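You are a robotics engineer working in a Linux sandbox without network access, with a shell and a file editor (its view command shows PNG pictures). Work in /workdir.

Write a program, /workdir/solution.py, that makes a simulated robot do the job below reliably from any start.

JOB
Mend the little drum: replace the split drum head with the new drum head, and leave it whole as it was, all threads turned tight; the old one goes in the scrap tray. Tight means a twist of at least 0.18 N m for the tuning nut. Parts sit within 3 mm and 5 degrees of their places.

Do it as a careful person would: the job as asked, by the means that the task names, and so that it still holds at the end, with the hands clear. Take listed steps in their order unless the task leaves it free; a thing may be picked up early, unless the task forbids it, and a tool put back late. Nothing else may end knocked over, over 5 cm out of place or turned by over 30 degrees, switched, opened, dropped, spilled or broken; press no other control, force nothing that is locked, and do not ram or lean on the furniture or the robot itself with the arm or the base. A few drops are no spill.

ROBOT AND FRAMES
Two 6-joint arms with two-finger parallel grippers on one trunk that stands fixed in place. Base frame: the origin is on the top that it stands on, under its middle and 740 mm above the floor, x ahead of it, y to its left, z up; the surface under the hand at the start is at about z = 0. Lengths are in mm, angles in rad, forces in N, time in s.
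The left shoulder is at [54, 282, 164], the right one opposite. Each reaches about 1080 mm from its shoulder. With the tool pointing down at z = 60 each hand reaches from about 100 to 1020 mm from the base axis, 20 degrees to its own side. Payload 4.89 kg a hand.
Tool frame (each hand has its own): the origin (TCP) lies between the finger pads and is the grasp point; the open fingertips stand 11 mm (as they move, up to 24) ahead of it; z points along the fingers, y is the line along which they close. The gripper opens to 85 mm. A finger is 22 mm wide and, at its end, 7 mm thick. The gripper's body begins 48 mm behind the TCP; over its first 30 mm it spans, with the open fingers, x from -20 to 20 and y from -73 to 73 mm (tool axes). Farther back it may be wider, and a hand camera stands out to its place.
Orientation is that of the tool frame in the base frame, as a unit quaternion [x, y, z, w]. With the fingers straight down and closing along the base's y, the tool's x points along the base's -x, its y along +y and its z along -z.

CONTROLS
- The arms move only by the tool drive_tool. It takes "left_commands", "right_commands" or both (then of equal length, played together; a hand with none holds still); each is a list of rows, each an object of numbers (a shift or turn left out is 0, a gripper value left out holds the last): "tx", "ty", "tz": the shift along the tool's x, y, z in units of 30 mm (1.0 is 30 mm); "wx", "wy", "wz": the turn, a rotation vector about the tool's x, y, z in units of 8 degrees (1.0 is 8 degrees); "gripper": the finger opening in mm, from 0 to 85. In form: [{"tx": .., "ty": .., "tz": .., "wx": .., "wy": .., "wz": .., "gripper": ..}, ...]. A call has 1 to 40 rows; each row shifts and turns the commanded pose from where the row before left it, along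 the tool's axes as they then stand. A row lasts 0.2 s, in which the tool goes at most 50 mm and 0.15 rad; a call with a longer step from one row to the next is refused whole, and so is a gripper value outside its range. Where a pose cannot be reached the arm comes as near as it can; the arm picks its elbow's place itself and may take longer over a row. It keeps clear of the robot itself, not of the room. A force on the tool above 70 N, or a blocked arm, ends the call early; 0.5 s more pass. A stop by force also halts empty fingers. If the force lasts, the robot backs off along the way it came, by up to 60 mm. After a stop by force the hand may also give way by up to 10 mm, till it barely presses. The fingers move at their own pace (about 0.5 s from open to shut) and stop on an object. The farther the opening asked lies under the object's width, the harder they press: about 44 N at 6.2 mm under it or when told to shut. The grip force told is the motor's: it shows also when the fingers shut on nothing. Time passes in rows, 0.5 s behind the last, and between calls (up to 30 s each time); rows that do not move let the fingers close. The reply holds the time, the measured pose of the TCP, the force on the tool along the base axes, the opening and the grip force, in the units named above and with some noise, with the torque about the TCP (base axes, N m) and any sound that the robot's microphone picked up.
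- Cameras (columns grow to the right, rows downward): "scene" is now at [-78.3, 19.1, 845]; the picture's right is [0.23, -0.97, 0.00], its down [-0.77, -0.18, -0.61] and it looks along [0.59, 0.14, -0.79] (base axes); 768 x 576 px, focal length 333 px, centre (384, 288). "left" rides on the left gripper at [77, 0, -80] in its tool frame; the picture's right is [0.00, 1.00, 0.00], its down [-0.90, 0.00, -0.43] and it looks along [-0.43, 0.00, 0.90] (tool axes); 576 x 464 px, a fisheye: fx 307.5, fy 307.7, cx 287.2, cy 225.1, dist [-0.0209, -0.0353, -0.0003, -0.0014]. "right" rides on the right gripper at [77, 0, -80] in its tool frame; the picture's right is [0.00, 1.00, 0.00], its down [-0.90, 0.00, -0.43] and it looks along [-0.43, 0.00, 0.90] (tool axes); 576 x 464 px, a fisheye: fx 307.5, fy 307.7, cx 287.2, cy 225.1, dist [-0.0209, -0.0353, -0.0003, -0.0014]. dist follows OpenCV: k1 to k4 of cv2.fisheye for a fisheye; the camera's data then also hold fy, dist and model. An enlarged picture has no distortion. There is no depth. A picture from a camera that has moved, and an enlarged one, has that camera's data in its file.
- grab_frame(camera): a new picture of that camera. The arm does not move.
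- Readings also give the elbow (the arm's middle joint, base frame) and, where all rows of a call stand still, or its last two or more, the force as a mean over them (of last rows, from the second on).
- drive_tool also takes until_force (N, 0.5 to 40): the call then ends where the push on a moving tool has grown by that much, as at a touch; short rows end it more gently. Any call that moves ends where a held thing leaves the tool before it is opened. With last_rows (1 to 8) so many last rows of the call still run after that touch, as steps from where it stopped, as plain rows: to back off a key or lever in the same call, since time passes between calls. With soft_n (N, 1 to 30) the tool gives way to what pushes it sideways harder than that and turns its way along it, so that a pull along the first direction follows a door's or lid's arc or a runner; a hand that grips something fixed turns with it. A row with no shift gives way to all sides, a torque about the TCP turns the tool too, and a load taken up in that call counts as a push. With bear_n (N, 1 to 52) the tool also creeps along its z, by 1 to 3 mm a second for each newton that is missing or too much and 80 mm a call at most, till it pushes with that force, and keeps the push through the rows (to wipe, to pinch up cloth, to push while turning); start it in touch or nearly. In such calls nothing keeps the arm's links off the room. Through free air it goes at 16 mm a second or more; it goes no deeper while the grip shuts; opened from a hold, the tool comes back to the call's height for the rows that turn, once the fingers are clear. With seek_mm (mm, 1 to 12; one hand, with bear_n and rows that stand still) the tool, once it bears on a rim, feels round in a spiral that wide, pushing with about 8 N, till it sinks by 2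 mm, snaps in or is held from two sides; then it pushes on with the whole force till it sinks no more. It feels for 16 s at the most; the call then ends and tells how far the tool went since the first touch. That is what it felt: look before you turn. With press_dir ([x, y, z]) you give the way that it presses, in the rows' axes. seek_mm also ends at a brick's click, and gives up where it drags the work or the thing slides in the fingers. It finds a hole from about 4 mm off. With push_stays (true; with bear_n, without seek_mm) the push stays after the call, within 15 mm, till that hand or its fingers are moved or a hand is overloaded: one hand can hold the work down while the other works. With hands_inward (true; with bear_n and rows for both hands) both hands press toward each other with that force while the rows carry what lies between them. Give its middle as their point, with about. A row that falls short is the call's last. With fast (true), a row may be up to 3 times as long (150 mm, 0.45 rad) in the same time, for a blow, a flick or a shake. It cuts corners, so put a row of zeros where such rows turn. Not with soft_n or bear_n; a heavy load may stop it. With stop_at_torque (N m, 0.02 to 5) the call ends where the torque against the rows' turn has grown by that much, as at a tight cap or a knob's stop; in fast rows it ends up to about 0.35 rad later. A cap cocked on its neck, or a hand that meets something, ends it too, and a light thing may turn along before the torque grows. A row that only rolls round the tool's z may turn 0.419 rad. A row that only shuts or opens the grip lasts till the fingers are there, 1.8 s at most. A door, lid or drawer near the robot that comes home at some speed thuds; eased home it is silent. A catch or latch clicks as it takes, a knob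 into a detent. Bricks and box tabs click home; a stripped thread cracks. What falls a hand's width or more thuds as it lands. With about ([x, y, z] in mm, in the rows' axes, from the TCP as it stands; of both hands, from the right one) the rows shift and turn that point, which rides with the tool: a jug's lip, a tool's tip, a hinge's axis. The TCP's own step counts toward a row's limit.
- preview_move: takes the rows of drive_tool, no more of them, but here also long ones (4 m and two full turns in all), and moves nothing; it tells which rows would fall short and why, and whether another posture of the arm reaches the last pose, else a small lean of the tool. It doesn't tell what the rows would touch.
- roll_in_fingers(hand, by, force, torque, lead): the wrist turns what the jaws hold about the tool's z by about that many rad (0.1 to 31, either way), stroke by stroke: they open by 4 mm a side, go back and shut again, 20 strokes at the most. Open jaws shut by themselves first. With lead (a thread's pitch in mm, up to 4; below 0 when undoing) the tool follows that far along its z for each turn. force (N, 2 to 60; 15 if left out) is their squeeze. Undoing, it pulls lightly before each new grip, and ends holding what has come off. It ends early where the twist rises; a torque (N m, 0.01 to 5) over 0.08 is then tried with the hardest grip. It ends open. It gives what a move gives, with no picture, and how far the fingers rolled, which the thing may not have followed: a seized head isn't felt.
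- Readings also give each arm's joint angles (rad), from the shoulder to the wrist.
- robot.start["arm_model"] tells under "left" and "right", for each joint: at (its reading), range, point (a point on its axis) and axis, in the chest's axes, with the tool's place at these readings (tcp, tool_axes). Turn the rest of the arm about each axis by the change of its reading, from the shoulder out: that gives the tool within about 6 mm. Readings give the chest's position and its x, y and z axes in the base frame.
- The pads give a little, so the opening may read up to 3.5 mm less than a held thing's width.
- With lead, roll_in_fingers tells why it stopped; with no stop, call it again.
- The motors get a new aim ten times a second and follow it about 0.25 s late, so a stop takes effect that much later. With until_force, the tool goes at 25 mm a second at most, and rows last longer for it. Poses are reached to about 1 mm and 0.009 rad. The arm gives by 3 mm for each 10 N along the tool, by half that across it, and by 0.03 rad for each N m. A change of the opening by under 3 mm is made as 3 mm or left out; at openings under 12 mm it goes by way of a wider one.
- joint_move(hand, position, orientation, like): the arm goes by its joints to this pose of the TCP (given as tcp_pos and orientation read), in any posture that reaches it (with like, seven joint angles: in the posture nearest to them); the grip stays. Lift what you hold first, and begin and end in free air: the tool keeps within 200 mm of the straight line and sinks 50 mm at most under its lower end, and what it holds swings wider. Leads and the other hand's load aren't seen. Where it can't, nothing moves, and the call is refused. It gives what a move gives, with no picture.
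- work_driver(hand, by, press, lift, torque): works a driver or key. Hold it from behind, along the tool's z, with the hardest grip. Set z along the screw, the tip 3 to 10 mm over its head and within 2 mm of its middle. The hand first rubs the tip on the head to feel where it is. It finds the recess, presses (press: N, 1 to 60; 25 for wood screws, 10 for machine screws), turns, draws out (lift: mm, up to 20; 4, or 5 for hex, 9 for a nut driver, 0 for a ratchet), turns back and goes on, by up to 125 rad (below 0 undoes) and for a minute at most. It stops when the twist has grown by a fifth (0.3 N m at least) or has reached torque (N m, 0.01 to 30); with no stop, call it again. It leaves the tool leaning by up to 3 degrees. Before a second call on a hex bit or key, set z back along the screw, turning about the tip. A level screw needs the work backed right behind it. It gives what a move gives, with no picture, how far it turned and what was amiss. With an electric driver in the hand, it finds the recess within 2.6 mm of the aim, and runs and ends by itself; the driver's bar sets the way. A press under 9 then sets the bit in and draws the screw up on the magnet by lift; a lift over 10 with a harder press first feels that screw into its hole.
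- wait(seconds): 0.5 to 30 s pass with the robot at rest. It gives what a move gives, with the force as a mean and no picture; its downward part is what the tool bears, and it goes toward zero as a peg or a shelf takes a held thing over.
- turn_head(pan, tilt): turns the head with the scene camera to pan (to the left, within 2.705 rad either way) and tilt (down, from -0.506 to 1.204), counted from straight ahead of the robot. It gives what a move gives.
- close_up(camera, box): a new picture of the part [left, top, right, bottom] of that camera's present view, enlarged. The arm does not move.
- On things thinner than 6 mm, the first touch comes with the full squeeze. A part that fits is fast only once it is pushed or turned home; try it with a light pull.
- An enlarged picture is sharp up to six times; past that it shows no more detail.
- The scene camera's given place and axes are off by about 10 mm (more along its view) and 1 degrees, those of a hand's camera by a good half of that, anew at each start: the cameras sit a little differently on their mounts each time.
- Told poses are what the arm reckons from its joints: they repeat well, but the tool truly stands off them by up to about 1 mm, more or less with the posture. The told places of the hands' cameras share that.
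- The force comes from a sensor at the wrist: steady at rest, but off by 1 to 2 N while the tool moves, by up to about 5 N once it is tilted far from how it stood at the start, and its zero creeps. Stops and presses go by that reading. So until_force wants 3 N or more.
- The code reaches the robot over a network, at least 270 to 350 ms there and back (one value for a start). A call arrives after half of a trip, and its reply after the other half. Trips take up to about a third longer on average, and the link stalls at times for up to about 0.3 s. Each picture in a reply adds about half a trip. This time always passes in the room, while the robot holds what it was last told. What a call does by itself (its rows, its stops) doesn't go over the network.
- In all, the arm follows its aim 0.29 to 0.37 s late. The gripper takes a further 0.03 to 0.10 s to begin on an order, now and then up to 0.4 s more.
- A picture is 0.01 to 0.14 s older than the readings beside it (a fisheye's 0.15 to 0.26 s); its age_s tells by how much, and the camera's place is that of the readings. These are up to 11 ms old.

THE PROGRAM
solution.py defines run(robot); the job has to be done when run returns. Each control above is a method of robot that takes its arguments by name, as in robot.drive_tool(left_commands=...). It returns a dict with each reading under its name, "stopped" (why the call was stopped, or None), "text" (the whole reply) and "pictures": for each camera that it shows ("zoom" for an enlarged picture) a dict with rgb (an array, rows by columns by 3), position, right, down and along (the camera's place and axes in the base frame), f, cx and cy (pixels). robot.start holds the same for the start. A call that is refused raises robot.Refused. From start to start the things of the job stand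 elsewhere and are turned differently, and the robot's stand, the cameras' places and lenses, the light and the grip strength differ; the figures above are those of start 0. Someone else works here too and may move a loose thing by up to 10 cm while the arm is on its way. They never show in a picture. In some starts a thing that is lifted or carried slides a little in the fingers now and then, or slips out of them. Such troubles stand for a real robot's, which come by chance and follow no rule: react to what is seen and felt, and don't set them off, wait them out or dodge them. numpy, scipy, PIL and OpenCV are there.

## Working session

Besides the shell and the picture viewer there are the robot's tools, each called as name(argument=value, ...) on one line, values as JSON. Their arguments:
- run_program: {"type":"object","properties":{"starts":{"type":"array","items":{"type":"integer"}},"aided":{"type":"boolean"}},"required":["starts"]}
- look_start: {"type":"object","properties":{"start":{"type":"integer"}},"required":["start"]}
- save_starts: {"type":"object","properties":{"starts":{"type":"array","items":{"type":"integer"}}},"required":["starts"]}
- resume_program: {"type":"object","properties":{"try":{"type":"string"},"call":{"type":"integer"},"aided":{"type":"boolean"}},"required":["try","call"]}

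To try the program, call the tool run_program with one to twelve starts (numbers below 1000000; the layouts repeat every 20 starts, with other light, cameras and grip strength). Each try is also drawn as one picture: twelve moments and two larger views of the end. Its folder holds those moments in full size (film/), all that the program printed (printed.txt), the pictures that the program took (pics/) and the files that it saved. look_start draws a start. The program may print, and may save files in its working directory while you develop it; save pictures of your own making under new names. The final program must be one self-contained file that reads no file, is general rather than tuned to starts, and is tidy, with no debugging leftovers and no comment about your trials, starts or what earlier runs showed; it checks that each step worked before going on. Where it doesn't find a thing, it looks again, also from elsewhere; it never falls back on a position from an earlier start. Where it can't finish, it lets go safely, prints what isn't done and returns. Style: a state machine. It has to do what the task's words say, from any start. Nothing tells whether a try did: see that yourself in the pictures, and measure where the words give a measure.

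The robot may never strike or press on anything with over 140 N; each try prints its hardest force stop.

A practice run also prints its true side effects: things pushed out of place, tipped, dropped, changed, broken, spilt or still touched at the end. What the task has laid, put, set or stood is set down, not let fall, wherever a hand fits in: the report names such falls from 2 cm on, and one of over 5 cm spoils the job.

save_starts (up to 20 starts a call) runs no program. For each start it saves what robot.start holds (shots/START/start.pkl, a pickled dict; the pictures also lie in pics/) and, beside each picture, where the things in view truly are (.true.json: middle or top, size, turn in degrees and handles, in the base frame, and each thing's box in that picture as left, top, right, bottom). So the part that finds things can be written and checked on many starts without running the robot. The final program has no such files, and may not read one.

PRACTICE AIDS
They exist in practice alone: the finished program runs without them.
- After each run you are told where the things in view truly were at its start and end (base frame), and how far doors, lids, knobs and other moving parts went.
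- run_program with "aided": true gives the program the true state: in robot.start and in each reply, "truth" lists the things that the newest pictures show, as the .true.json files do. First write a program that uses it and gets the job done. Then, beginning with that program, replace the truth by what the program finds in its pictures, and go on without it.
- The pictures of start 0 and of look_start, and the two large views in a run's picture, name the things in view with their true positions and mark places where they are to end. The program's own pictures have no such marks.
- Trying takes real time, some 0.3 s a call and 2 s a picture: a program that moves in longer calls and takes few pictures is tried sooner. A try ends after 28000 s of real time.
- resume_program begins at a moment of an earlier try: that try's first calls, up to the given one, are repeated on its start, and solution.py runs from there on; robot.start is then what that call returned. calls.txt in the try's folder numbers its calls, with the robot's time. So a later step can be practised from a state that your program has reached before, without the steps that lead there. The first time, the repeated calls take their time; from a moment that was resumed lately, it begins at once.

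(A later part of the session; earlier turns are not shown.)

```bash
cd /workdir && cat p_cam.py p_see.py; cat devlog.py lq.sh
```

```text
import itertools
import math
from collections import Counter, namedtuple

import cv2
import numpy as np
from scipy import ndimage
from scipy.linalg import null_space
from scipy.optimize import least_squares
from scipy.spatial.transform import Rotation

UP = np.array([0.0, 0.0, 1.0])


def turn(vector):
    return Rotation.from_rotvec(vector).as_matrix()


def heading(angle):
    return np.array([math.cos(angle), math.sin(angle), 0.0])


def wrap(angle, period=2 * math.pi):
    return (angle + period / 2) % period - period / 2


def at(xy, z):
    return np.array([xy[0], xy[1], z], float)


class View:
    """A picture with its camera. `mount` is the camera's misplacement (shift, turn) in the axes of `carrier`."""

    def __init__(self, picture, carrier=np.eye(3), mount=np.zeros(6)):
        self.rgb = np.asarray(picture['rgb'], np.float32)
        self.told_place = np.array(picture['position'], float)
        self.told_axes = np.array([picture[k] for k in ('right', 'down', 'along')], float).T
        self.focal = np.array([picture['f'], picture.get('fy', picture['f'])])
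        self.centre = np.array([picture['cx'], picture['cy']])
        self.dist = np.array(picture['dist']) if picture.get('model') == 'fisheye' else None
        self.carrier = carrier
        self.set_mount(mount)

    def set_mount(self, mount):
        self.place = self.told_place + self.carrier @ mount[:3]
        self.axes = turn(self.carrier @ mount[3:]) @ self.told_axes

    def project(self, points):
        q = (np.asarray(points, float) - self.place) @ self.axes
        if self.dist is None:
            return q[..., :2] / np.maximum(q[..., 2:], 1e-6) * self.focal + self.centre
        side = np.maximum(np.hypot(q[..., 0], q[..., 1]), 1e-9)
        angle = np.minimum(np.arctan2(side, q[..., 2]), 1.4)
        bent = angle * (1 + sum(k * angle ** (2 * i + 2) for i, k in enumerate(self.dist)))
        return q[..., :2] * (bent / side)[..., None] * self.focal + self.centre

    def on_plane(self, pixel, z):
        q = (np.asarray(pixel, float) - self.centre) / self.focal
        if self.dist is None:
            ray = np.append(q, 1.0)
        else:
            bent = angle = max(np.linalg.norm(q), 1e-9)
            for _ in range(12):
                angle = bent / (1 + sum(k * angle ** (2 * i + 2) for i, k in enumerate(self.dist)))
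            ray = np.append(q / bent * math.sin(angle), math.cos(angle))
        ray = self.axes @ ray
        return self.place + ray * (z - self.place[2]) / ray[2]

    def sample(self, points):
        """Colours at these points of the room, and whether each is in the picture."""
        px = (self.project(points) - 0.5).astype(np.float32)
        flat = px.reshape(-1, px.shape[-2], 2)
        colours = cv2.remap(self.rgb, flat[..., 0], flat[..., 1], cv2.INTER_LINEAR, borderMode=cv2.BORDER_REPLICATE)
        height, width = self.rgb.shape[:2]
        inside = (px[..., 0] > 1) & (px[..., 0] < width - 2) & (px[..., 1] > 1) & (px[..., 1] < height - 2)
        return colours.reshape(px.shape[:-1] + (3,)), inside

    def plan(self, middle, z, reach, step):
        """The level plane at height z as seen from straight above: its points, their colours, which are seen."""
        ticks = np.arange(-reach, reach + step / 2, step)
        x, y = np.meshgrid(middle[0] + ticks, middle[1] + ticks, indexing='ij')
        points = np.stack([x, y, np.full_like(x, z)], -1)
        return (points,) + self.sample(points)


# ---------------------------------------------------------------- finding things in pictures

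def logs(colours):
    return np.log(np.maximum(colours, 0) + 6.0)


def yellowness(colours):
    c = logs(colours)
    return 2 * c[..., 1] - c[..., 0] - c[..., 2]


def ring_mean(image, inner, outer, step):
    n = int(math.ceil(outer / step))
    radius = np.hypot(*np.mgrid[-n:n + 1, -n:n + 1]) * step
    kernel = ((radius >= inner) & (radius <= outer)).astype(np.float32)
    return cv2.filter2D(image.astype(np.float32), -1, kernel / kernel.sum(), borderType=cv2.BORDER_REPLICATE)


def peaks(score, least, apart, most):
    """Indices of the highest local maxima."""
    tops = np.argwhere((score >= ndimage.maximum_filter(score, apart)) & (score > least))
    return [tuple(i) for i in sorted(tops.tolist(), key=lambda i: -score[tuple(i)])[:most]]


def hole_middle(view, guess, radius):
    """Middle of a small dark round hole in a level face, from its edge."""
    middle = np.array(guess, float)
    spokes = np.array([heading(a) for a in np.linspace(0, 2 * math.pi, 32, endpoint=False)])
    radii = np.linspace(radius - 2.0, radius + 2.0, 41)
    for _ in range(3):
        colours, _ = view.sample(middle + spokes[:, None] * radii[:, None])
        rise = ndimage.gaussian_filter1d(colours[..., :2].sum(-1), 3, axis=1, order=1, mode='nearest')
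        edge = radii[rise.argmax(1)]
        fit = least_squares(lambda q: spokes[:, :2] @ q[:2] + q[2] - edge, [0, 0, radius], loss='cauchy', f_scale=0.2)
        middle[:2] += fit.x[:2]
    return middle, fit.x[2]


def find_nuts(view, around, z, reach):
    """Upright nuts (a brass disc with a dark hole) whose tops are at about height z, the clearest first."""
    step = 0.7
    points, colours, seen = view.plan(around, z, reach, step)
    brass, light = yellowness(colours), logs(colours)[..., :2].mean(-1)
    disc = np.minimum(ring_mean(brass, 4.5, 8, step), ring_mean(brass, 8, 11, step) + 0.1)
    brassy = disc - ring_mean(brass, 17, 22, step)
    holed = ring_mean(light, 4.5, 8, step) - ring_mean(light, 0, 2.4, step)
    score = np.clip(brassy, 0, 0.8) * np.clip(holed, 0, 1.5) * (ring_mean(seen, 0, 8, step) > 0.99)
    score[(brassy < 0.25) | (holed < 0.25) | (disc < 0.3)] = 0
    found = []
    for index in peaks(score, 0.1, 25, 8):
        middle, radius = hole_middle(view, points[index], NUT_HOLE)
        if abs(radius - NUT_HOLE) < 0.9:
            found.append(middle)
    return found


def stud_places(drum, z):
    """drum is (x, y, direction of the first stud)."""
    return np.array([at(drum, z) + STUD_CIRCLE * heading(drum[2] + k * THIRD) for k in range(3)])


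def tints(colours):
    """Red over green, green over blue, and brightness, as logarithms."""
    c = logs(colours)
    return np.stack([c[..., 0] - c[..., 1], c[..., 1] - c[..., 2], c[..., 1]], -1)


def table_tint(view):
    """The wood's tint in this picture, which tells the camera's cast and exposure."""
    found = tints(view.rgb[::4, ::4]).reshape(-1, 3)
    wooden = (found[:, 0] > 0.24) & (found[:, 0] < 0.75) & (found[:, 1] > 0.2) & (found[:, 1] < 1.0) & (found[:, 2] > 3.2)
    return np.median(found[wooden] if wooden.mean() > 0.01 else found, 0)


def likeness(view, colours, thing):
    """From 0 to 1, how much these colours are like those of the thing."""
    off = (tints(cv2.GaussianBlur(colours, (0, 0), 0.8)) - table_tint(view) - TINTS[thing]) / (0.16, 0.16, 0.55)
    return np.exp(-0.5 * (off ** 4).sum(-1))


def find_skin(view, thing, z):
    """Rough middle of a drum skin at height z, or None. The split one has a dark gash, the new one has none."""
    step = 3.0
    points, colours, seen = view.plan(WORK_AREA, z, 560, step)
    skin = likeness(view, colours, thing) * seen
    light = tints(colours)[..., 2]
    score = ring_mean(skin, 35, 72, step) - 1.5 * ring_mean(skin, 92, 110, step)
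    for index in peaks(score, 0.5, 31, 4):
        radius = np.linalg.norm(points - points[index], axis=-1)
        gash = np.median(light[radius < 70]) - np.percentile(light[radius < 35], 3)
        if (gash > 0.5) == (thing == 'split head') and seen[radius < 105].all() and base_distance(points[index]) > 170:
            disc = (skin > 0.5) & (radius < 92)
            return points[disc].mean(0)
    return None


def find_tray(view):
    """Middle and turn of the dark square tray, or None."""
    step = 3.0
    points, colours, seen = view.plan(WORK_AREA, TRAY_TOP * 0.8, 600, step)
    off = tints(cv2.GaussianBlur(colours, (0, 0), 0.8)) - table_tint(view)
    grey = (off[..., 0] < -0.25) & (off[..., 0] > -0.6) & (off[..., 2] < 0.45) & seen
    grey = ndimage.binary_opening(ndimage.binary_fill_holes(ndimage.binary_closing(grey, iterations=2)), iterations=5)
    labels, count = ndimage.label(grey)
    for label in range(1, count + 1):
        cells = points[labels == label][:, :2].astype(np.float32)
        middle, sides, degrees = cv2.minAreaRect(cells)
        if max(abs(side / 2 - TRAY_HALF) for side in sides) < 14 and len(cells) * step ** 2 > 0.88 * sides[0] * sides[1]:
            return np.array([*middle, wrap(math.radians(degrees), math.pi / 2)])
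    return None


def find_circle(view, around, z, edge, reach):
    """Rough middle of a level round edge at height z near `around`, or None."""
    radius, change = edge
    step = 1.5
    points, colours, seen = view.plan(around, z, reach + radius + 6, step)
    slopes = np.gradient(cv2.GaussianBlur(tints(colours) @ change, (0, 0), 1.0))
    firm = seen / np.sqrt(slopes[0] ** 2 + slopes[1] ** 2 + 0.025 ** 2)
    n = int(radius / step) + 3
    outward = np.mgrid[-n:n + 1, -n:n + 1] * step
    ring = np.abs(np.hypot(*outward) - radius) < 1.2
    score = sum(cv2.filter2D(slope * firm, -1, ring * along / radius / ring.sum(), borderType=cv2.BORDER_CONSTANT)
                for slope, along in zip(slopes, outward))
    score[np.linalg.norm(points - at(around, z), axis=-1) > reach] = 0
    best = np.unravel_index(score.argmax(), score.shape)
    return points[best] if score[best] > 0.33 else None


def fit_circle(view, guess, edge):
    """Middle of a level round edge, with the height that its size in the picture tells, or None."""
    radius, change = edge
    middle = np.array(guess, float)
    spokes = np.array([heading(a) for a in np.linspace(0, 2 * math.pi, 180, endpoint=False)])
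    for span in (7.0, 3.0, 1.5):
        radii = np.arange(radius - span - 1, radius + span + 1, 0.1)
        colours, seen = view.sample(middle + spokes[:, None] * radii[:, None])
        rise = ndimage.gaussian_filter1d(tints(colours) @ change, 5, axis=1, order=1, mode='nearest')
        found, used = radii[rise.argmax(1)], seen.all(1)
        if used.mean() < 0.6:
            return None
        fit = least_squares(lambda q: (spokes[:, :2] @ q[:2] + q[2] - found)[used], [0, 0, np.median(found)],
                            loss='cauchy', f_scale=span / 6)
        middle = view.place + (middle + at(fit.x, 0) - view.place) * radius / fit.x[2]
    return middle if (np.abs(fit.fun) < 0.6).sum() > 0.55 * len(spokes) else None


def bar_angles(view, middle, z, bars):
    """Directions of the three bars at height z around `middle`, each with how clearly (0 to 1) its sides show."""
    inner, outer, half = bars
    count = 600
    angles = np.arange(3 * count) * THIRD / count
    out = np.stack([np.cos(angles), np.sin(angles), 0 * angles], -1)[:, None]
    along, across = at(middle, z) + out * np.linspace(inner, outer, 12)[:, None], np.cross(UP, out)
    sides = []
    for side in (-1, 1):
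        within, beyond = (tints(view.sample(along + across * side * (half + shift))[0]) for shift in (-0.9, 0.9))
        change = np.linalg.norm((beyond - within) * (2.0, 1.0, 0.7), axis=-1)
        sides.append((change / np.hypot(change, 0.5)).mean(1))
    score = ndimage.gaussian_filter1d(np.sqrt(sides[0] * sides[1]), 1.5, mode='wrap')
    first = score.reshape(3, count).sum(0).argmax()
    found = []
    for k in range(3):
        near = first + k * count + np.arange(-10, 11)
        clear = score[near % len(score)]
        weight = np.maximum(clear - 0.7 * clear.max(), 0) + 1e-9
        found.append((weight @ near / weight.sum() * THIRD / count, clear.max()))
    return found


def bars_turn(view, middle, z, bars):
    """Direction of the bar that points most nearly ahead, or None if fewer than two bars show."""
    clear = [angle - k * THIRD for k, (angle, shown) in enumerate(bar_angles(view, middle, z, bars)) if shown > 0.45]
    return wrap(np.median(clear), THIRD) if len(clear) >= 2 else None


def brass_spots(view, around, z, reach):
    """Places at height z that may hold a nut in any position, the nearest to `around` first."""
    step = 2.0
    points, colours, seen = view.plan(around, z, reach + 30, step)
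    yellow = tints(colours)[..., 1]
    score = (ring_mean(yellow, 0, 9, step) - ring_mean(yellow, 22, 30, step)) * (ring_mean(seen, 0, 15, step) > 0.99)
    spots = [points[index] for index in peaks(score, 0.22, 13, 12)]
    spots = [spot for spot in spots if np.linalg.norm(spot - at(around, z)) < reach]
    return sorted(spots, key=lambda spot: np.linalg.norm(spot - at(around, z)))


def resting_nuts(xy, floor):
    """The ways a nut can rest at this place: middle of its barrel's end, and its axis from there to its head."""
    yield at(xy, floor), UP
    yield at(xy, floor + NUT_LENGTH), -UP
    for slope, height in ((0.32, 6.7), (0.0, NUT_RADIUS)):
        for angle in np.arange(0, 2 * math.pi, math.pi / 36):
            axis = heading(angle) * math.cos(slope) + UP * math.sin(slope)
            yield at(at(xy, 0) - axis * NUT_BARREL, floor + height), axis


def nut_pose(view, spot, floor):
    """Barrel end and axis of the loose nut at about `spot`, by matching its outline and its hole; or None."""
    step, reach, half = 0.4, 40.0, 65
    level = floor + NUT_LENGTH / 2
    points, colours, _ = view.plan(spot, level, reach, step)
    shades = tints(cv2.GaussianBlur(colours, (0, 0), 1.2))
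    off = shades - np.median(shades.reshape(-1, 3), 0)
    brass = ndimage.binary_opening((off[..., 1] > 0.4) | (off[..., 2] > 0.7) & (off[..., 0] < -0.15), iterations=2)
    labels, _ = ndimage.label(ndimage.binary_fill_holes(ndimage.binary_closing(brass, iterations=3)))
    central = labels[np.linalg.norm(points - at(spot, level), axis=-1) < 14]
    if not central.any():
        return None
    brass = labels == np.bincount(central[central > 0]).argmax()
    dark = np.clip(np.median(shades[brass][:, 2]) - shades[..., 2], 0, 1) * brass
    circle = np.array([heading(a)[:2] for a in np.linspace(0, 2 * math.pi, 24, endpoint=False)])

    def drawn(end, axis, *parts):
        canvas = np.zeros((2 * half + 1, 2 * half + 1), np.float32)
        for radius, stations in parts:
            rims = np.vstack([end + axis * s + radius * circle @ null_space([axis]).T for s in stations])
            rims = view.place + (rims - view.place) * (level - view.place[2]) / (rims[:, 2:] - view.place[2])
            cells = np.round(((rims[:, :2] - spot[:2]) / step + half)[:, ::-1] * 16).astype(np.int32)
            cv2.fillConvexPoly(canvas, cv2.convexHull(cells), 1.0, shift=4)
        return canvas

    matches = []
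    for end, axis in resting_nuts(spot, floor):
        outline = drawn(end, axis, (BARREL_RADIUS, (0, NUT_BARREL)), (NUT_RADIUS, (NUT_BARREL, NUT_LENGTH)))
        hole = drawn(end, axis, (NUT_HOLE, (NUT_LENGTH if axis @ (view.place - end) > 0 else 0,)))
        shared = cv2.matchTemplate(brass.astype(np.float32), outline, cv2.TM_CCORR)
        overlap = shared / (outline.sum() + brass.sum() - shared)
        score = overlap + 4 * cv2.matchTemplate((dark - 0.3).astype(np.float32), hole, cv2.TM_CCORR) / outline.sum()
        i, j = np.unravel_index(score.argmax(), score.shape)
        matches.append((score[i, j], overlap[i, j], end + points[i + half, j + half] - at(spot, level), axis))
    _, overlap, end, axis = max(matches, key=lambda match: match[0])
    if overlap < 0.7:
        return None
    if abs(axis[2]) > 0.9:
        end[:2] = hole_middle(view, at(end, floor + NUT_LENGTH), NUT_HOLE)[0][:2]
    return end, axis


# ======== development wrapper
import pickle, os, time, traceback, sys
np.set_printoptions(suppress=True,precision=2,linewidth=200)
_log=open('log.txt','w'); _n=[0]; _seen=[]
def L(*a):
    print(*a,file=_log); _log.flush()
TRUTH=True
def _truth(r,tag,always=False):
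    tt=[f"{t['name'][:8]}{[int(v) for v in t['centre']]}y{int(t['yaw'])}t{t['tilt']}".replace(' ','') for t in r.get('truth',[]) if 'centre' in t and any(k in t['name'] for k in('nut','hoop','head'))]
    new=[x for x in tt if x not in _seen]; _seen[:]=(_seen+new)[-12:]
    if new or always: L(tag,' '.join(new))
_do=Arms.do
def _do2(self,control,**kw):
    if _n[0]>1000: L('!!!!! too long'); raise SystemExit
    r=_do(self,control,**kw); _n[0]+=1
    if control in('drive_tool','wait','roll_in_fingers'):
        hs=[h for h in HANDS if h+'_commands' in kw] or ['left']
        st=[f.name for f in traceback.extract_stack()[:-1] if f.name not in('drive','follow','move','work','run','_run_code','_run_module_as_main','<module>','run_path','_run_module_code','wrapped')]
        if TRUTH and 'truth' in r: _truth(r,'   ~')
        L(f"{_n[0]+BASE} t={r['time_s']} {'>'.join(st[-3:])} n={len(kw.get(hs[0]+'_commands',[]))}",' | '.join(f"{h[0]} {self.pose(h)[:4]} F={r[h+'_contact_force']} M={r[h+'_moment']} w={r[h+'_width']}" for h in hs),(r['stopped'] or '')[:110],[l for l in r['text'].split('\n') if l.startswith(('sound','heard','sank','went'))] or '')
    elif control in('close_up','grab_frame'):
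        _truth(r,f'{_n[0]+BASE} {control}',True)
    return r
Arms.do=_do2
_reach=Arms.reaches
def _reach2(self,ways):
    ok=_reach(self,ways); _n[0]+=1
    if not ok: L(_n[0]+BASE,'unreachable',{h:p[:4] for h,p in ways[-1].items()})
    return ok
Arms.reaches=_reach2
def _wrap(cls,name,show=True):
    f=getattr(cls,name)
    def wrapped(self,*a,**k):
        r=f(self,*a,**k)
        short=lambda x:{k:short(v) for k,v in x.items()} if isinstance(x,dict) else [short(y) for y in x] if isinstance(x,(tuple,list)) else '' if isinstance(x,View) else round(x,2) if isinstance(x,float) else x.lean if isinstance(x,Cradle) else x
        L('   =',name,short(r)); return r
    setattr(cls,name,wrapped)
for c,ns in ((Scout,('locate','calibrate')),(Carrier,('plan','loads')),(NutHand,('tighten','start_on','sweep')),(Mender,('find_loose_nut','see_hoop_on_drum','see_tray'))):
    for n in ns:
        if n!='loads': _wrap(c,n)
def _state(name):
    f=getattr(Mender,name)
    def wrapped(self):
        keep={k:v for k,v in self.__dict__.items() if k not in('arms','scout','nuts','carrier','room')}
        pickle.dump(dict(state=name,keep=keep,things=self.room.things,open_by=self.room.open_by,mount=self.scout.mount),open(f'state_{_n[0]+BASE}.pkl','wb'))
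        L('#####',name,_n[0]+BASE)
        if name==STOP: raise SystemExit
        return f(self)
    setattr(Mender,name,wrapped)
for n in Mender.STEPS: _state(n)
_lg=Mender.let_go; _sb=[0]
def _lg2(self):
    _sb[0]+=1; L('!!!!! setback',sys.exc_info()[1])
    if _sb[0]>=MAXSET: raise SystemExit
    return _lg(self)
Mender.let_go=_lg2
def run(robot):
    m=Mender(robot); state='survey'; m.scrapped=True if RESUME else False
    if RESUME:
        d=pickle.loads(RESUME); m.__dict__.update(d['keep']); m.room.things=d['things']; m.room.open_by=d['open_by']; m.scout.mount=d['mount']; state=d['state']
    try: m.work(state)
    except SystemExit: pass
    except Exception: L(traceback.format_exc()); print('CRASH',traceback.format_exc().splitlines()[-1])
#!/bin/bash
# lq.sh RUN from to [truth names to keep]
python3 lg.py $1 $2 $3 | python3 -c "
import sys,re
keep='${4:-none}'
for l in sys.stdin:
    l=l.rstrip()
    if l.startswith(' ~') or re.match(r'\d+ (close_up|grab_frame)',l):
        t=[x for x in l.split()[1:] if re.match(keep,x)]
        if t: print(' ~',' '.join(t))
    elif 'unreachable' not in l and '= sweep' not in l: print(l.replace('(left hand): ','')[:${5:-135}])
"
```

```bash
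cd /workdir && ls runs | tail -20; ./lq.sh 026_start32 112 175 'tuningn' 150
```

```text
023_start0
023_start19
023_start2
023_start3
023_start5
023_start8
024_start19
025_start3
026_start21
026_start24
026_start25
026_start26
026_start28
026_start29
026_start30
026_start32
026_start33
026_start36
026_start38
026_start39
112 unscrew>draw_off l 327.6 175.2 165.9 2.00 F 0.3 0.4 -0.9 M -0.06 0.06 -0.01 w 24.0
 ~ tuningn[536,629,14]y25t0
122 put>travel l 540.9 639.6 129.8 -0.01 F 0.5 0.4 0.3 M -0.07 0.07 0.00 w 18.8 ST 18 the held thing left the tool;
!!!!! setback the left hand was stopped on its way: stopped in row 18 the held thing left the tool; the commanded pose is now the measured one
123 leave>grip l 540.9 639.2 129.6 -0.01 F 0.5 0.6 0.3 M -0.10 0.07 0.00 w 45.6
124 let_go>leave l 540.8 639.3 174.6 -0.01 F 0.4 0.6 -0.4 M -0.11 0.07 -0.02 w 45.6
125 let_go>rest c 409.3 -115.2 359.6 dz0.5 d890.3 sq 0 -0 side 1 0 up 0.2 0.0 Mo 0.17 Ms -0.07 0.00
##### nuts_off 125
127 hover>travel l 366.4 174.5 216.4 0.00 F 0.2 0.5 0.3 M -0.08 0.03 0.00 w 85.2
130 hover>travel l 404.5 164.3 199.2 0.00 F 0.1 0.4 0.0 M -0.07 0.03 0.01 w 85.2
133 hover>travel l 376.8 279.8 109.7 -0.01 F 0.5 0.4 0.3 M -0.08 0.09 0.01 w 85.2
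136 hover>travel l 403.7 173.7 369.4 0.00 F 0.1 0.3 -0.2 M -0.04 0.02 0.00 w 85.2
139 hover>travel l 374.4 176.7 198.8 0.00 F 0.4 0.2 0.2 M -0.02 0.06 0.03 w 85.2
142 hover>travel l 454.8 135.8 109.3 0.90 F 0.2 0.4 -0.1 M -0.06 0.02 -0.01 w 85.2
145 hover>travel l 393.8 333.1 109.0 -0.01 F 0.4 0.2 0.0 M -0.04 0.06 0.00 w 85.2
!!!!! setback the left hand has no way to where it is needed
147 leave>grip l 393.8 332.9 108.8 -0.01 F 0.4 0.2 0.2 M -0.04 0.05 0.00 w 46.4
148 let_go>leave l 393.7 332.9 153.5 -0.01 F 0.2 0.6 -0.3 M -0.09 0.02 -0.02 w 46.4
149 let_go>rest c 410.0 -114.5 360.1 dz-0.6 d891.0 sq 0 -0 side 0 1 up -0.4 -0.3 Mo 0.08 Ms -0.06 -0.06
##### nuts_off 149
151 hover>travel l 364.4 174.7 217.4 0.00 F 0.3 0.7 -0.1 M -0.10 0.04 0.00 w 85.2
154 hover>travel l 405.2 164.1 199.5 0.00 F 0.3 0.5 -0.2 M -0.07 0.06 -0.03 w 85.2
157 hover>travel l 376.5 279.0 109.0 0.00 F 0.6 0.3 -0.2 M -0.06 0.09 -0.01 w 85.2
160 hover>travel l 404.7 174.5 370.0 0.00 F 0.4 0.4 -0.5 M -0.08 0.05 -0.02 w 85.2
163 hover>travel l 376.8 177.0 198.7 -0.01 F 0.3 0.7 0.2 M -0.07 0.07 0.01 w 85.2
166 hover>travel l 452.3 138.5 108.9 0.90 F 0.1 0.4 0.3 M -0.06 -0.01 0.00 w 85.2
169 hover>travel l 393.0 333.4 109.7 0.00 F 0.6 0.0 0.2 M -0.01 0.07 0.01 w 85.2
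!!!!! setback the left hand has no way to where it is needed
171 leave>grip l 392.9 333.3 109.3 0.00 F 0.2 0.2 0.1 M -0.04 0.02 0.01 w 46.4
172 let_go>leave l 393.0 333.1 153.9 0.00 F 0.4 0.4 -0.4 M -0.05 0.06 -0.01 w 46.4
173 let_go>rest c 410.1 -114.8 360.2 dz-0.3 d890.5 sq 0 -0 side 0 1 up 0.0 -0.1 Mo 0.11 Ms -0.04 -0.06
##### nuts_off 173
175 hover>travel l 363.2 173.7 218.3 -0.01 F 0.6 0.4 -0.1 M -0.05 0.10 -0.02 w 85.2
```

```bash
cd /workdir && ./lq.sh 026_start25 160 176 'hoop' 220; echo; ./lq.sh 026_start26 168 180 'hoop' 220
```

```text
160 convey>shift c 351.3 -44.0 175.8 dz0.8 d191.9 sq 12 12 side 0 -0 up -1.1 -1.0 Mo 0.01 Ms 0.06 -0.23
161 tend>shift c 350.8 -44.0 176.7 dz0.4 d192.0 sq 11 11 side 1 -2 up -1.1 -1.2 Mo -0.02 Ms 0.10 -0.24
162 convey>shift c 350.5 -182.6 176.7 dz-0.2 d192.1 sq 12 11 side 1 -2 up -1.2 -1.1 Mo -0.02 Ms 0.13 -0.30
163 tend>shift c 350.4 -183.2 176.4 dz-0.2 d192.1 sq 12 12 side 0 -0 up -1.3 -1.5 Mo 0.05 Ms 0.16 -0.23
164 convey>shift c 350.6 -321.6 175.9 dz0.3 d192.4 sq 12 11 side 1 -1 up -1.3 -1.4 Mo 0.02 Ms 0.10 -0.26
165 tend>shift c 350.0 -321.7 176.2 dz-0.2 d192.4 sq 12 11 side 0 -0 up -1.2 -1.2 Mo -0.03 Ms 0.09 -0.24
166 convey>shift c 349.9 -460.1 176.5 dz0.4 d192.2 sq 12 12 side 1 -1 up -0.9 -1.4 Mo -0.04 Ms 0.03 -0.27
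167 tend>shift c 349.9 -460.5 176.3 dz-0.2 d192.2 sq 14 12 side 1 -2 up -1.1 -1.7 Mo -0.08 Ms 0.03 -0.36
168 lower>shift c 349.8 -459.6 54.8 dz-0.7 d192.3 sq 12 12 side 1 -2 up -0.4 -1.4 Mo -0.09 Ms 0.13 -0.30
169 tend>shift c 349.7 -460.3 55.5 dz0.5 d192.2 sq 12 11 side 1 -0 up -0.9 -1.1 Mo 0.08 Ms 0.14 -0.30
170 lower>shift c 349.9 -460.3 52.8 dz0.6 d192.4 sq 11 11 side 1 -1 up -0.9 -1.0 Mo 0.01 Ms 0.08 -0.14
171 lower>shift c 350.3 -460.2 49.8 dz-0.3 d192.4 sq 13 13 side 1 -1 up -1.0 -0.7 Mo -0.06 Ms 0.10 -0.33
172 lower>shift c 350.5 -460.8 46.8 dz0.0 d192.5 sq 11 11 side 0 -1 up -0.5 -1.3 Mo -0.13 Ms 0.14 -0.28
173 lower>shift c 349.9 -460.4 52.4 dz0.2 d192.5 sq 11 11 side 0 -0 up -1.1 -1.5 Mo 0.02 Ms 0.18 -0.25
!!!!! setback the ring does not go down to its place
174 convey>shift c 349.9 -460.1 176.9 dz0.9 d192.2 sq 13 13 side -0 -0 up -1.1 -1.2 Mo -0.05 Ms 0.15 -0.18
175 tend>shift c 349.9 -460.4 176.8 dz1.0 d192.2 sq 12 13 side 0 -0 up -1.1 -1.5 Mo -0.03 Ms 0.10 -0.14
176 convey>shift c 349.5 -322.0 176.3 dz0.4 d192.3 sq 11 11 side -0 -0 up -1.2 -0.7 Mo -0.06 Ms 0.20 -0.22

168 convey>shift c 405.7 118.9 176.4 dz-1.4 d192.0 sq 10 10 side 1 -0 up -2.0 -0.5 Mo 0.15 Ms 0.01 -0.13
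169 tend>shift c 405.9 118.8 176.9 dz-0.6 d191.5 sq 12 12 side 1 0 up -2.1 -0.6 Mo 0.15 Ms 0.10 -0.10
170 convey>shift c 467.9 226.7 177.1 dz0.1 d192.0 sq 12 11 side 0 -0 up -3.1 -0.3 Mo -0.02 Ms 0.11 -0.15
171 tend>shift c 467.9 227.3 177.2 dz0.6 d192.3 sq 14 13 side -1 0 up -3.0 -0.4 Mo -0.09 Ms 0.16 -0.13
172 convey>shift c 530.8 335.1 176.9 dz0.6 d192.2 sq 14 14 side -1 2 up -2.1 0.0 Mo 0.09 Ms 0.13 -0.11
173 tend>shift c 530.0 335.2 177.3 dz-0.7 d192.0 sq 12 11 side 1 0 up -1.4 -1.0 Mo 0.05 Ms 0.06 -0.22
174 lower>shift c 529.9 335.2 56.5 dz-0.4 d192.1 sq 11 10 side -1 1 up -2.0 -0.2 Mo -0.00 Ms 0.12 -0.18
175 tend>shift c 530.1 335.1 55.8 dz-0.6 d192.1 sq 13 12 side -0 0 up -2.2 -0.3 Mo -0.04 Ms 0.10 -0.19
176 lower>shift c 530.3 334.8 53.3 dz-0.1 d192.0 sq 13 12 side 1 0 up -1.6 0.1 Mo 0.15 Ms 0.16 -0.22
177 lower>shift c 530.0 335.5 50.0 dz-0.1 d192.6 sq 13 12 side 1 0 up -2.4 0.0 Mo 0.18 Ms -0.01 -0.16
178 lower>shift c 530.1 334.9 55.9 dz-0.6 d192.1 sq 13 13 side 1 -0 up -2.2 -1.1 Mo 0.05 Ms 0.11 -0.20
!!!!! setback the ring does not go down to its place
179 convey>shift c 530.1 334.9 177.1 dz0.0 d191.9 sq 13 13 side -0 0 up -2.5 -0.5 Mo -0.01 Ms 0.20 -0.19
180 tend>shift c 530.4 335.4 177.2 dz-0.5 d191.9 sq 12 12 side 0 -0 up -2.3 -0.8 Mo 0.01 Ms 0.11 -0.18
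```

```bash
cd /workdir && cat lg.py; for r in 24 28 33; do echo == $r; python3 lg.py 026_start$r 0 2000 | grep -E "^#####|lower>|setback" | awk '/##### hoop_on/{f=1} /##### seat_hoop/{f=0} f' | cut -c1-130 | head -48; done
```

```text
import sys,re,numpy as np
# lg.py run from_call to_call
run=sys.argv[1]; a,b=int(sys.argv[2]),int(sys.argv[3]) if len(sys.argv)>3 else 10**6
import glob
on=False
for l in open(glob.glob(f'runs/{run}/log.txt')[0]):
    m=re.match(r'(\d+) ',l)
    if m: on=a<=int(m.group(1))<=b
    if not on: continue
    l=re.sub(r' +',' ',l.rstrip()).replace('np.float64','').replace('array','')
    hs=re.findall(r'([lr]) \[([^\]]*)\] F=\[([^\]]*)\] M=\[([^\]]*)\] w=([\d.]+)',l)
    if not hs:
        if not re.match(r'\d+ (close_up|grab_frame) ?$',l): print(l[:230])
        continue
    head=l.split(' '); tag=head[0]+' '+head[2].split('>',1)[-1]
    P=[np.array(h[1].split(),float) for h in hs]; F=[np.array(h[2].split(','),float) for h in hs]; M=[np.array(h[3].split(','),float) for h in hs]
    tail=l.split('w=')[-1].split(' ',1); tail=tail[1][:60] if len(tail)>1 else ''
    tail=tail.replace('stopped in row','ST').replace('(left hand): the force on the tool changed by as mu','force')
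    f=lambda v,n=1:' '.join(f'{x:.{n}f}' for x in v)
    if len(hs)==2:
        o=(P[0]-P[1])[:3]; d=np.linalg.norm(o[:2]); o=np.array([o[0],o[1],0])/d; s=np.cross(o,[0,0,1])
        print(tag,'c',f((P[0]+P[1])[:3]/2),f'dz{P[0][2]-P[1][2]:.1f} d{d:.1f} sq',f([F[0]@o,-F[1]@o],0),'side',f([F[0]@s,F[1]@s],0),'up',f([F[0][2],F[1][2]]),'Mo',f([(M[0]+M[1])@o],2),'Ms',f([M[0]@s,M[1]@s],2),tail)
    else: print(tag,hs[0][0],f(P[0][:3]),f'{P[0][3]:.2f} F',f(F[0]),'M',f(M[0],2),'w',hs[0][4],tail)
== 24
##### hoop_on 281
337 lower>shift c 210.0 121.8 149.6 dz0.2 d192.3 sq 11 11 side -1 1 up -2.2 0.6 Mo -0.05 Ms 0.23 -0.17 
339 lower>shift c 210.2 122.2 145.2 dz-0.3 d192.1 sq 14 13 side -1 1 up -1.5 0.6 Mo 0.00 Ms 0.17 -0.20 
340 lower>shift c 210.4 122.1 142.4 dz-0.1 d192.4 sq 12 12 side -2 1 up -1.3 0.3 Mo -0.12 Ms 0.15 -0.14 
341 lower>shift c 210.6 122.2 139.6 dz-0.6 d192.2 sq 12 12 side -2 1 up -1.5 0.2 Mo -0.07 Ms 0.17 -0.19 
342 lower>shift c 210.4 122.2 136.7 dz-0.3 d192.1 sq 13 13 side -2 1 up -1.6 0.2 Mo -0.04 Ms 0.18 -0.17 
343 lower>shift c 210.1 122.3 133.2 dz-0.7 d192.3 sq 13 13 side -2 1 up -1.3 -0.3 Mo -0.13 Ms 0.19 -0.20 
344 lower>shift c 210.1 121.6 130.3 dz-0.5 d192.1 sq 14 13 side -2 1 up -1.5 0.1 Mo -0.14 Ms 0.19 -0.22 
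345 lower>shift c 210.2 122.1 127.2 dz0.3 d192.2 sq 14 13 side -1 0 up -1.6 -0.3 Mo -0.11 Ms 0.16 -0.26 
346 lower>shift c 210.5 122.3 124.5 dz0.1 d192.3 sq 14 14 side -2 1 up -0.2 1.1 Mo -0.12 Ms 0.25 -0.17 
347 lower>shift c 210.1 122.2 122.9 dz0.2 d192.6 sq 13 12 side -1 1 up 3.4 3.0 Mo -0.05 Ms 0.21 -0.09 
== 28
##### hoop_on 293
348 lower>shift c 199.0 111.4 149.6 dz-1.3 d192.1 sq 12 12 side -0 1 up -1.7 -0.4 Mo 0.14 Ms 0.17 -0.10 
350 lower>shift c 199.3 111.5 145.7 dz-0.5 d191.9 sq 11 11 side -0 1 up -1.8 -0.2 Mo 0.12 Ms 0.10 -0.09 
351 lower>shift c 199.4 111.8 142.8 dz0.0 d192.0 sq 11 11 side -0 2 up -1.8 0.0 Mo 0.22 Ms 0.24 -0.04 
352 lower>shift c 199.4 111.7 140.2 dz0.3 d192.3 sq 11 11 side -0 1 up -1.7 0.0 Mo 0.17 Ms 0.24 -0.09 
353 lower>shift c 199.3 111.5 136.6 dz-0.4 d191.9 sq 13 13 side -0 1 up -1.2 0.1 Mo 0.15 Ms 0.20 -0.08 
354 lower>shift c 199.5 111.7 134.0 dz-0.2 d192.2 sq 12 12 side -0 1 up -1.4 -0.1 Mo 0.19 Ms 0.21 -0.15 
355 lower>shift c 199.8 111.7 131.1 dz-0.1 d192.3 sq 11 11 side 0 1 up -1.5 -0.1 Mo 0.14 Ms 0.15 -0.04 
356 lower>shift c 199.7 111.4 127.9 dz-0.9 d192.4 sq 11 11 side -0 1 up -1.7 -0.3 Mo 0.10 Ms 0.17 -0.10 
357 lower>shift c 199.4 111.7 124.8 dz-0.9 d192.1 sq 13 13 side -0 1 up -1.7 -0.1 Mo 0.10 Ms 0.15 -0.13 
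358 lower>shift c 199.8 111.5 122.8 dz-0.3 d192.2 sq 12 13 side -0 2 up -0.2 2.5 Mo 0.14 Ms 0.15 -0.08 
359 lower>shift c 199.6 111.5 121.8 dz0.1 d192.5 sq 15 12 side -1 -0 up 6.5 6.7 Mo 0.17 Ms 0.08 0.02 
== 33
##### hoop_on 283
337 lower>shift c 348.1 90.4 149.4 dz0.6 d192.8 sq 11 12 side -1 1 up -0.5 -1.1 Mo 0.06 Ms 0.08 -0.04 
339 lower>shift c 348.2 90.0 145.2 dz-1.4 d192.7 sq 11 11 side -1 1 up 0.0 -1.4 Mo 0.09 Ms 0.06 -0.18 
340 lower>shift c 348.1 89.8 142.8 dz-1.5 d192.7 sq 10 11 side -0 0 up -0.2 -1.2 Mo 0.01 Ms 0.07 -0.16 
341 lower>shift c 348.1 89.8 139.4 dz-2.1 d192.8 sq 11 12 side -1 1 up -0.4 -1.5 Mo 0.05 Ms 0.08 -0.11 
342 lower>shift c 348.8 89.8 136.9 dz-2.3 d192.6 sq 11 11 side -1 1 up -0.2 -1.3 Mo 0.01 Ms 0.04 -0.16 
343 lower>shift c 348.7 89.8 133.4 dz-1.8 d192.6 sq 11 12 side -1 1 up -0.3 -1.3 Mo 0.11 Ms 0.07 -0.14 
344 lower>shift c 348.4 89.7 130.6 dz-1.6 d192.4 sq 11 11 side -1 2 up -0.2 -1.6 Mo 0.08 Ms 0.07 -0.15 
345 lower>shift c 348.3 89.8 127.5 dz-1.4 d192.8 sq 11 11 side -1 1 up 0.1 -1.3 Mo 0.08 Ms 0.02 -0.09 
346 lower>shift c 348.2 90.0 124.4 dz-1.6 d192.4 sq 12 12 side -0 1 up 1.3 -1.6 Mo 0.06 Ms 0.01 -0.21 
347 lower>shift c 348.5 89.8 122.9 dz-0.6 d192.6 sq 12 11 side -1 1 up 5.9 0.3 Mo 0.05 Ms 0.00 -0.06 
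```

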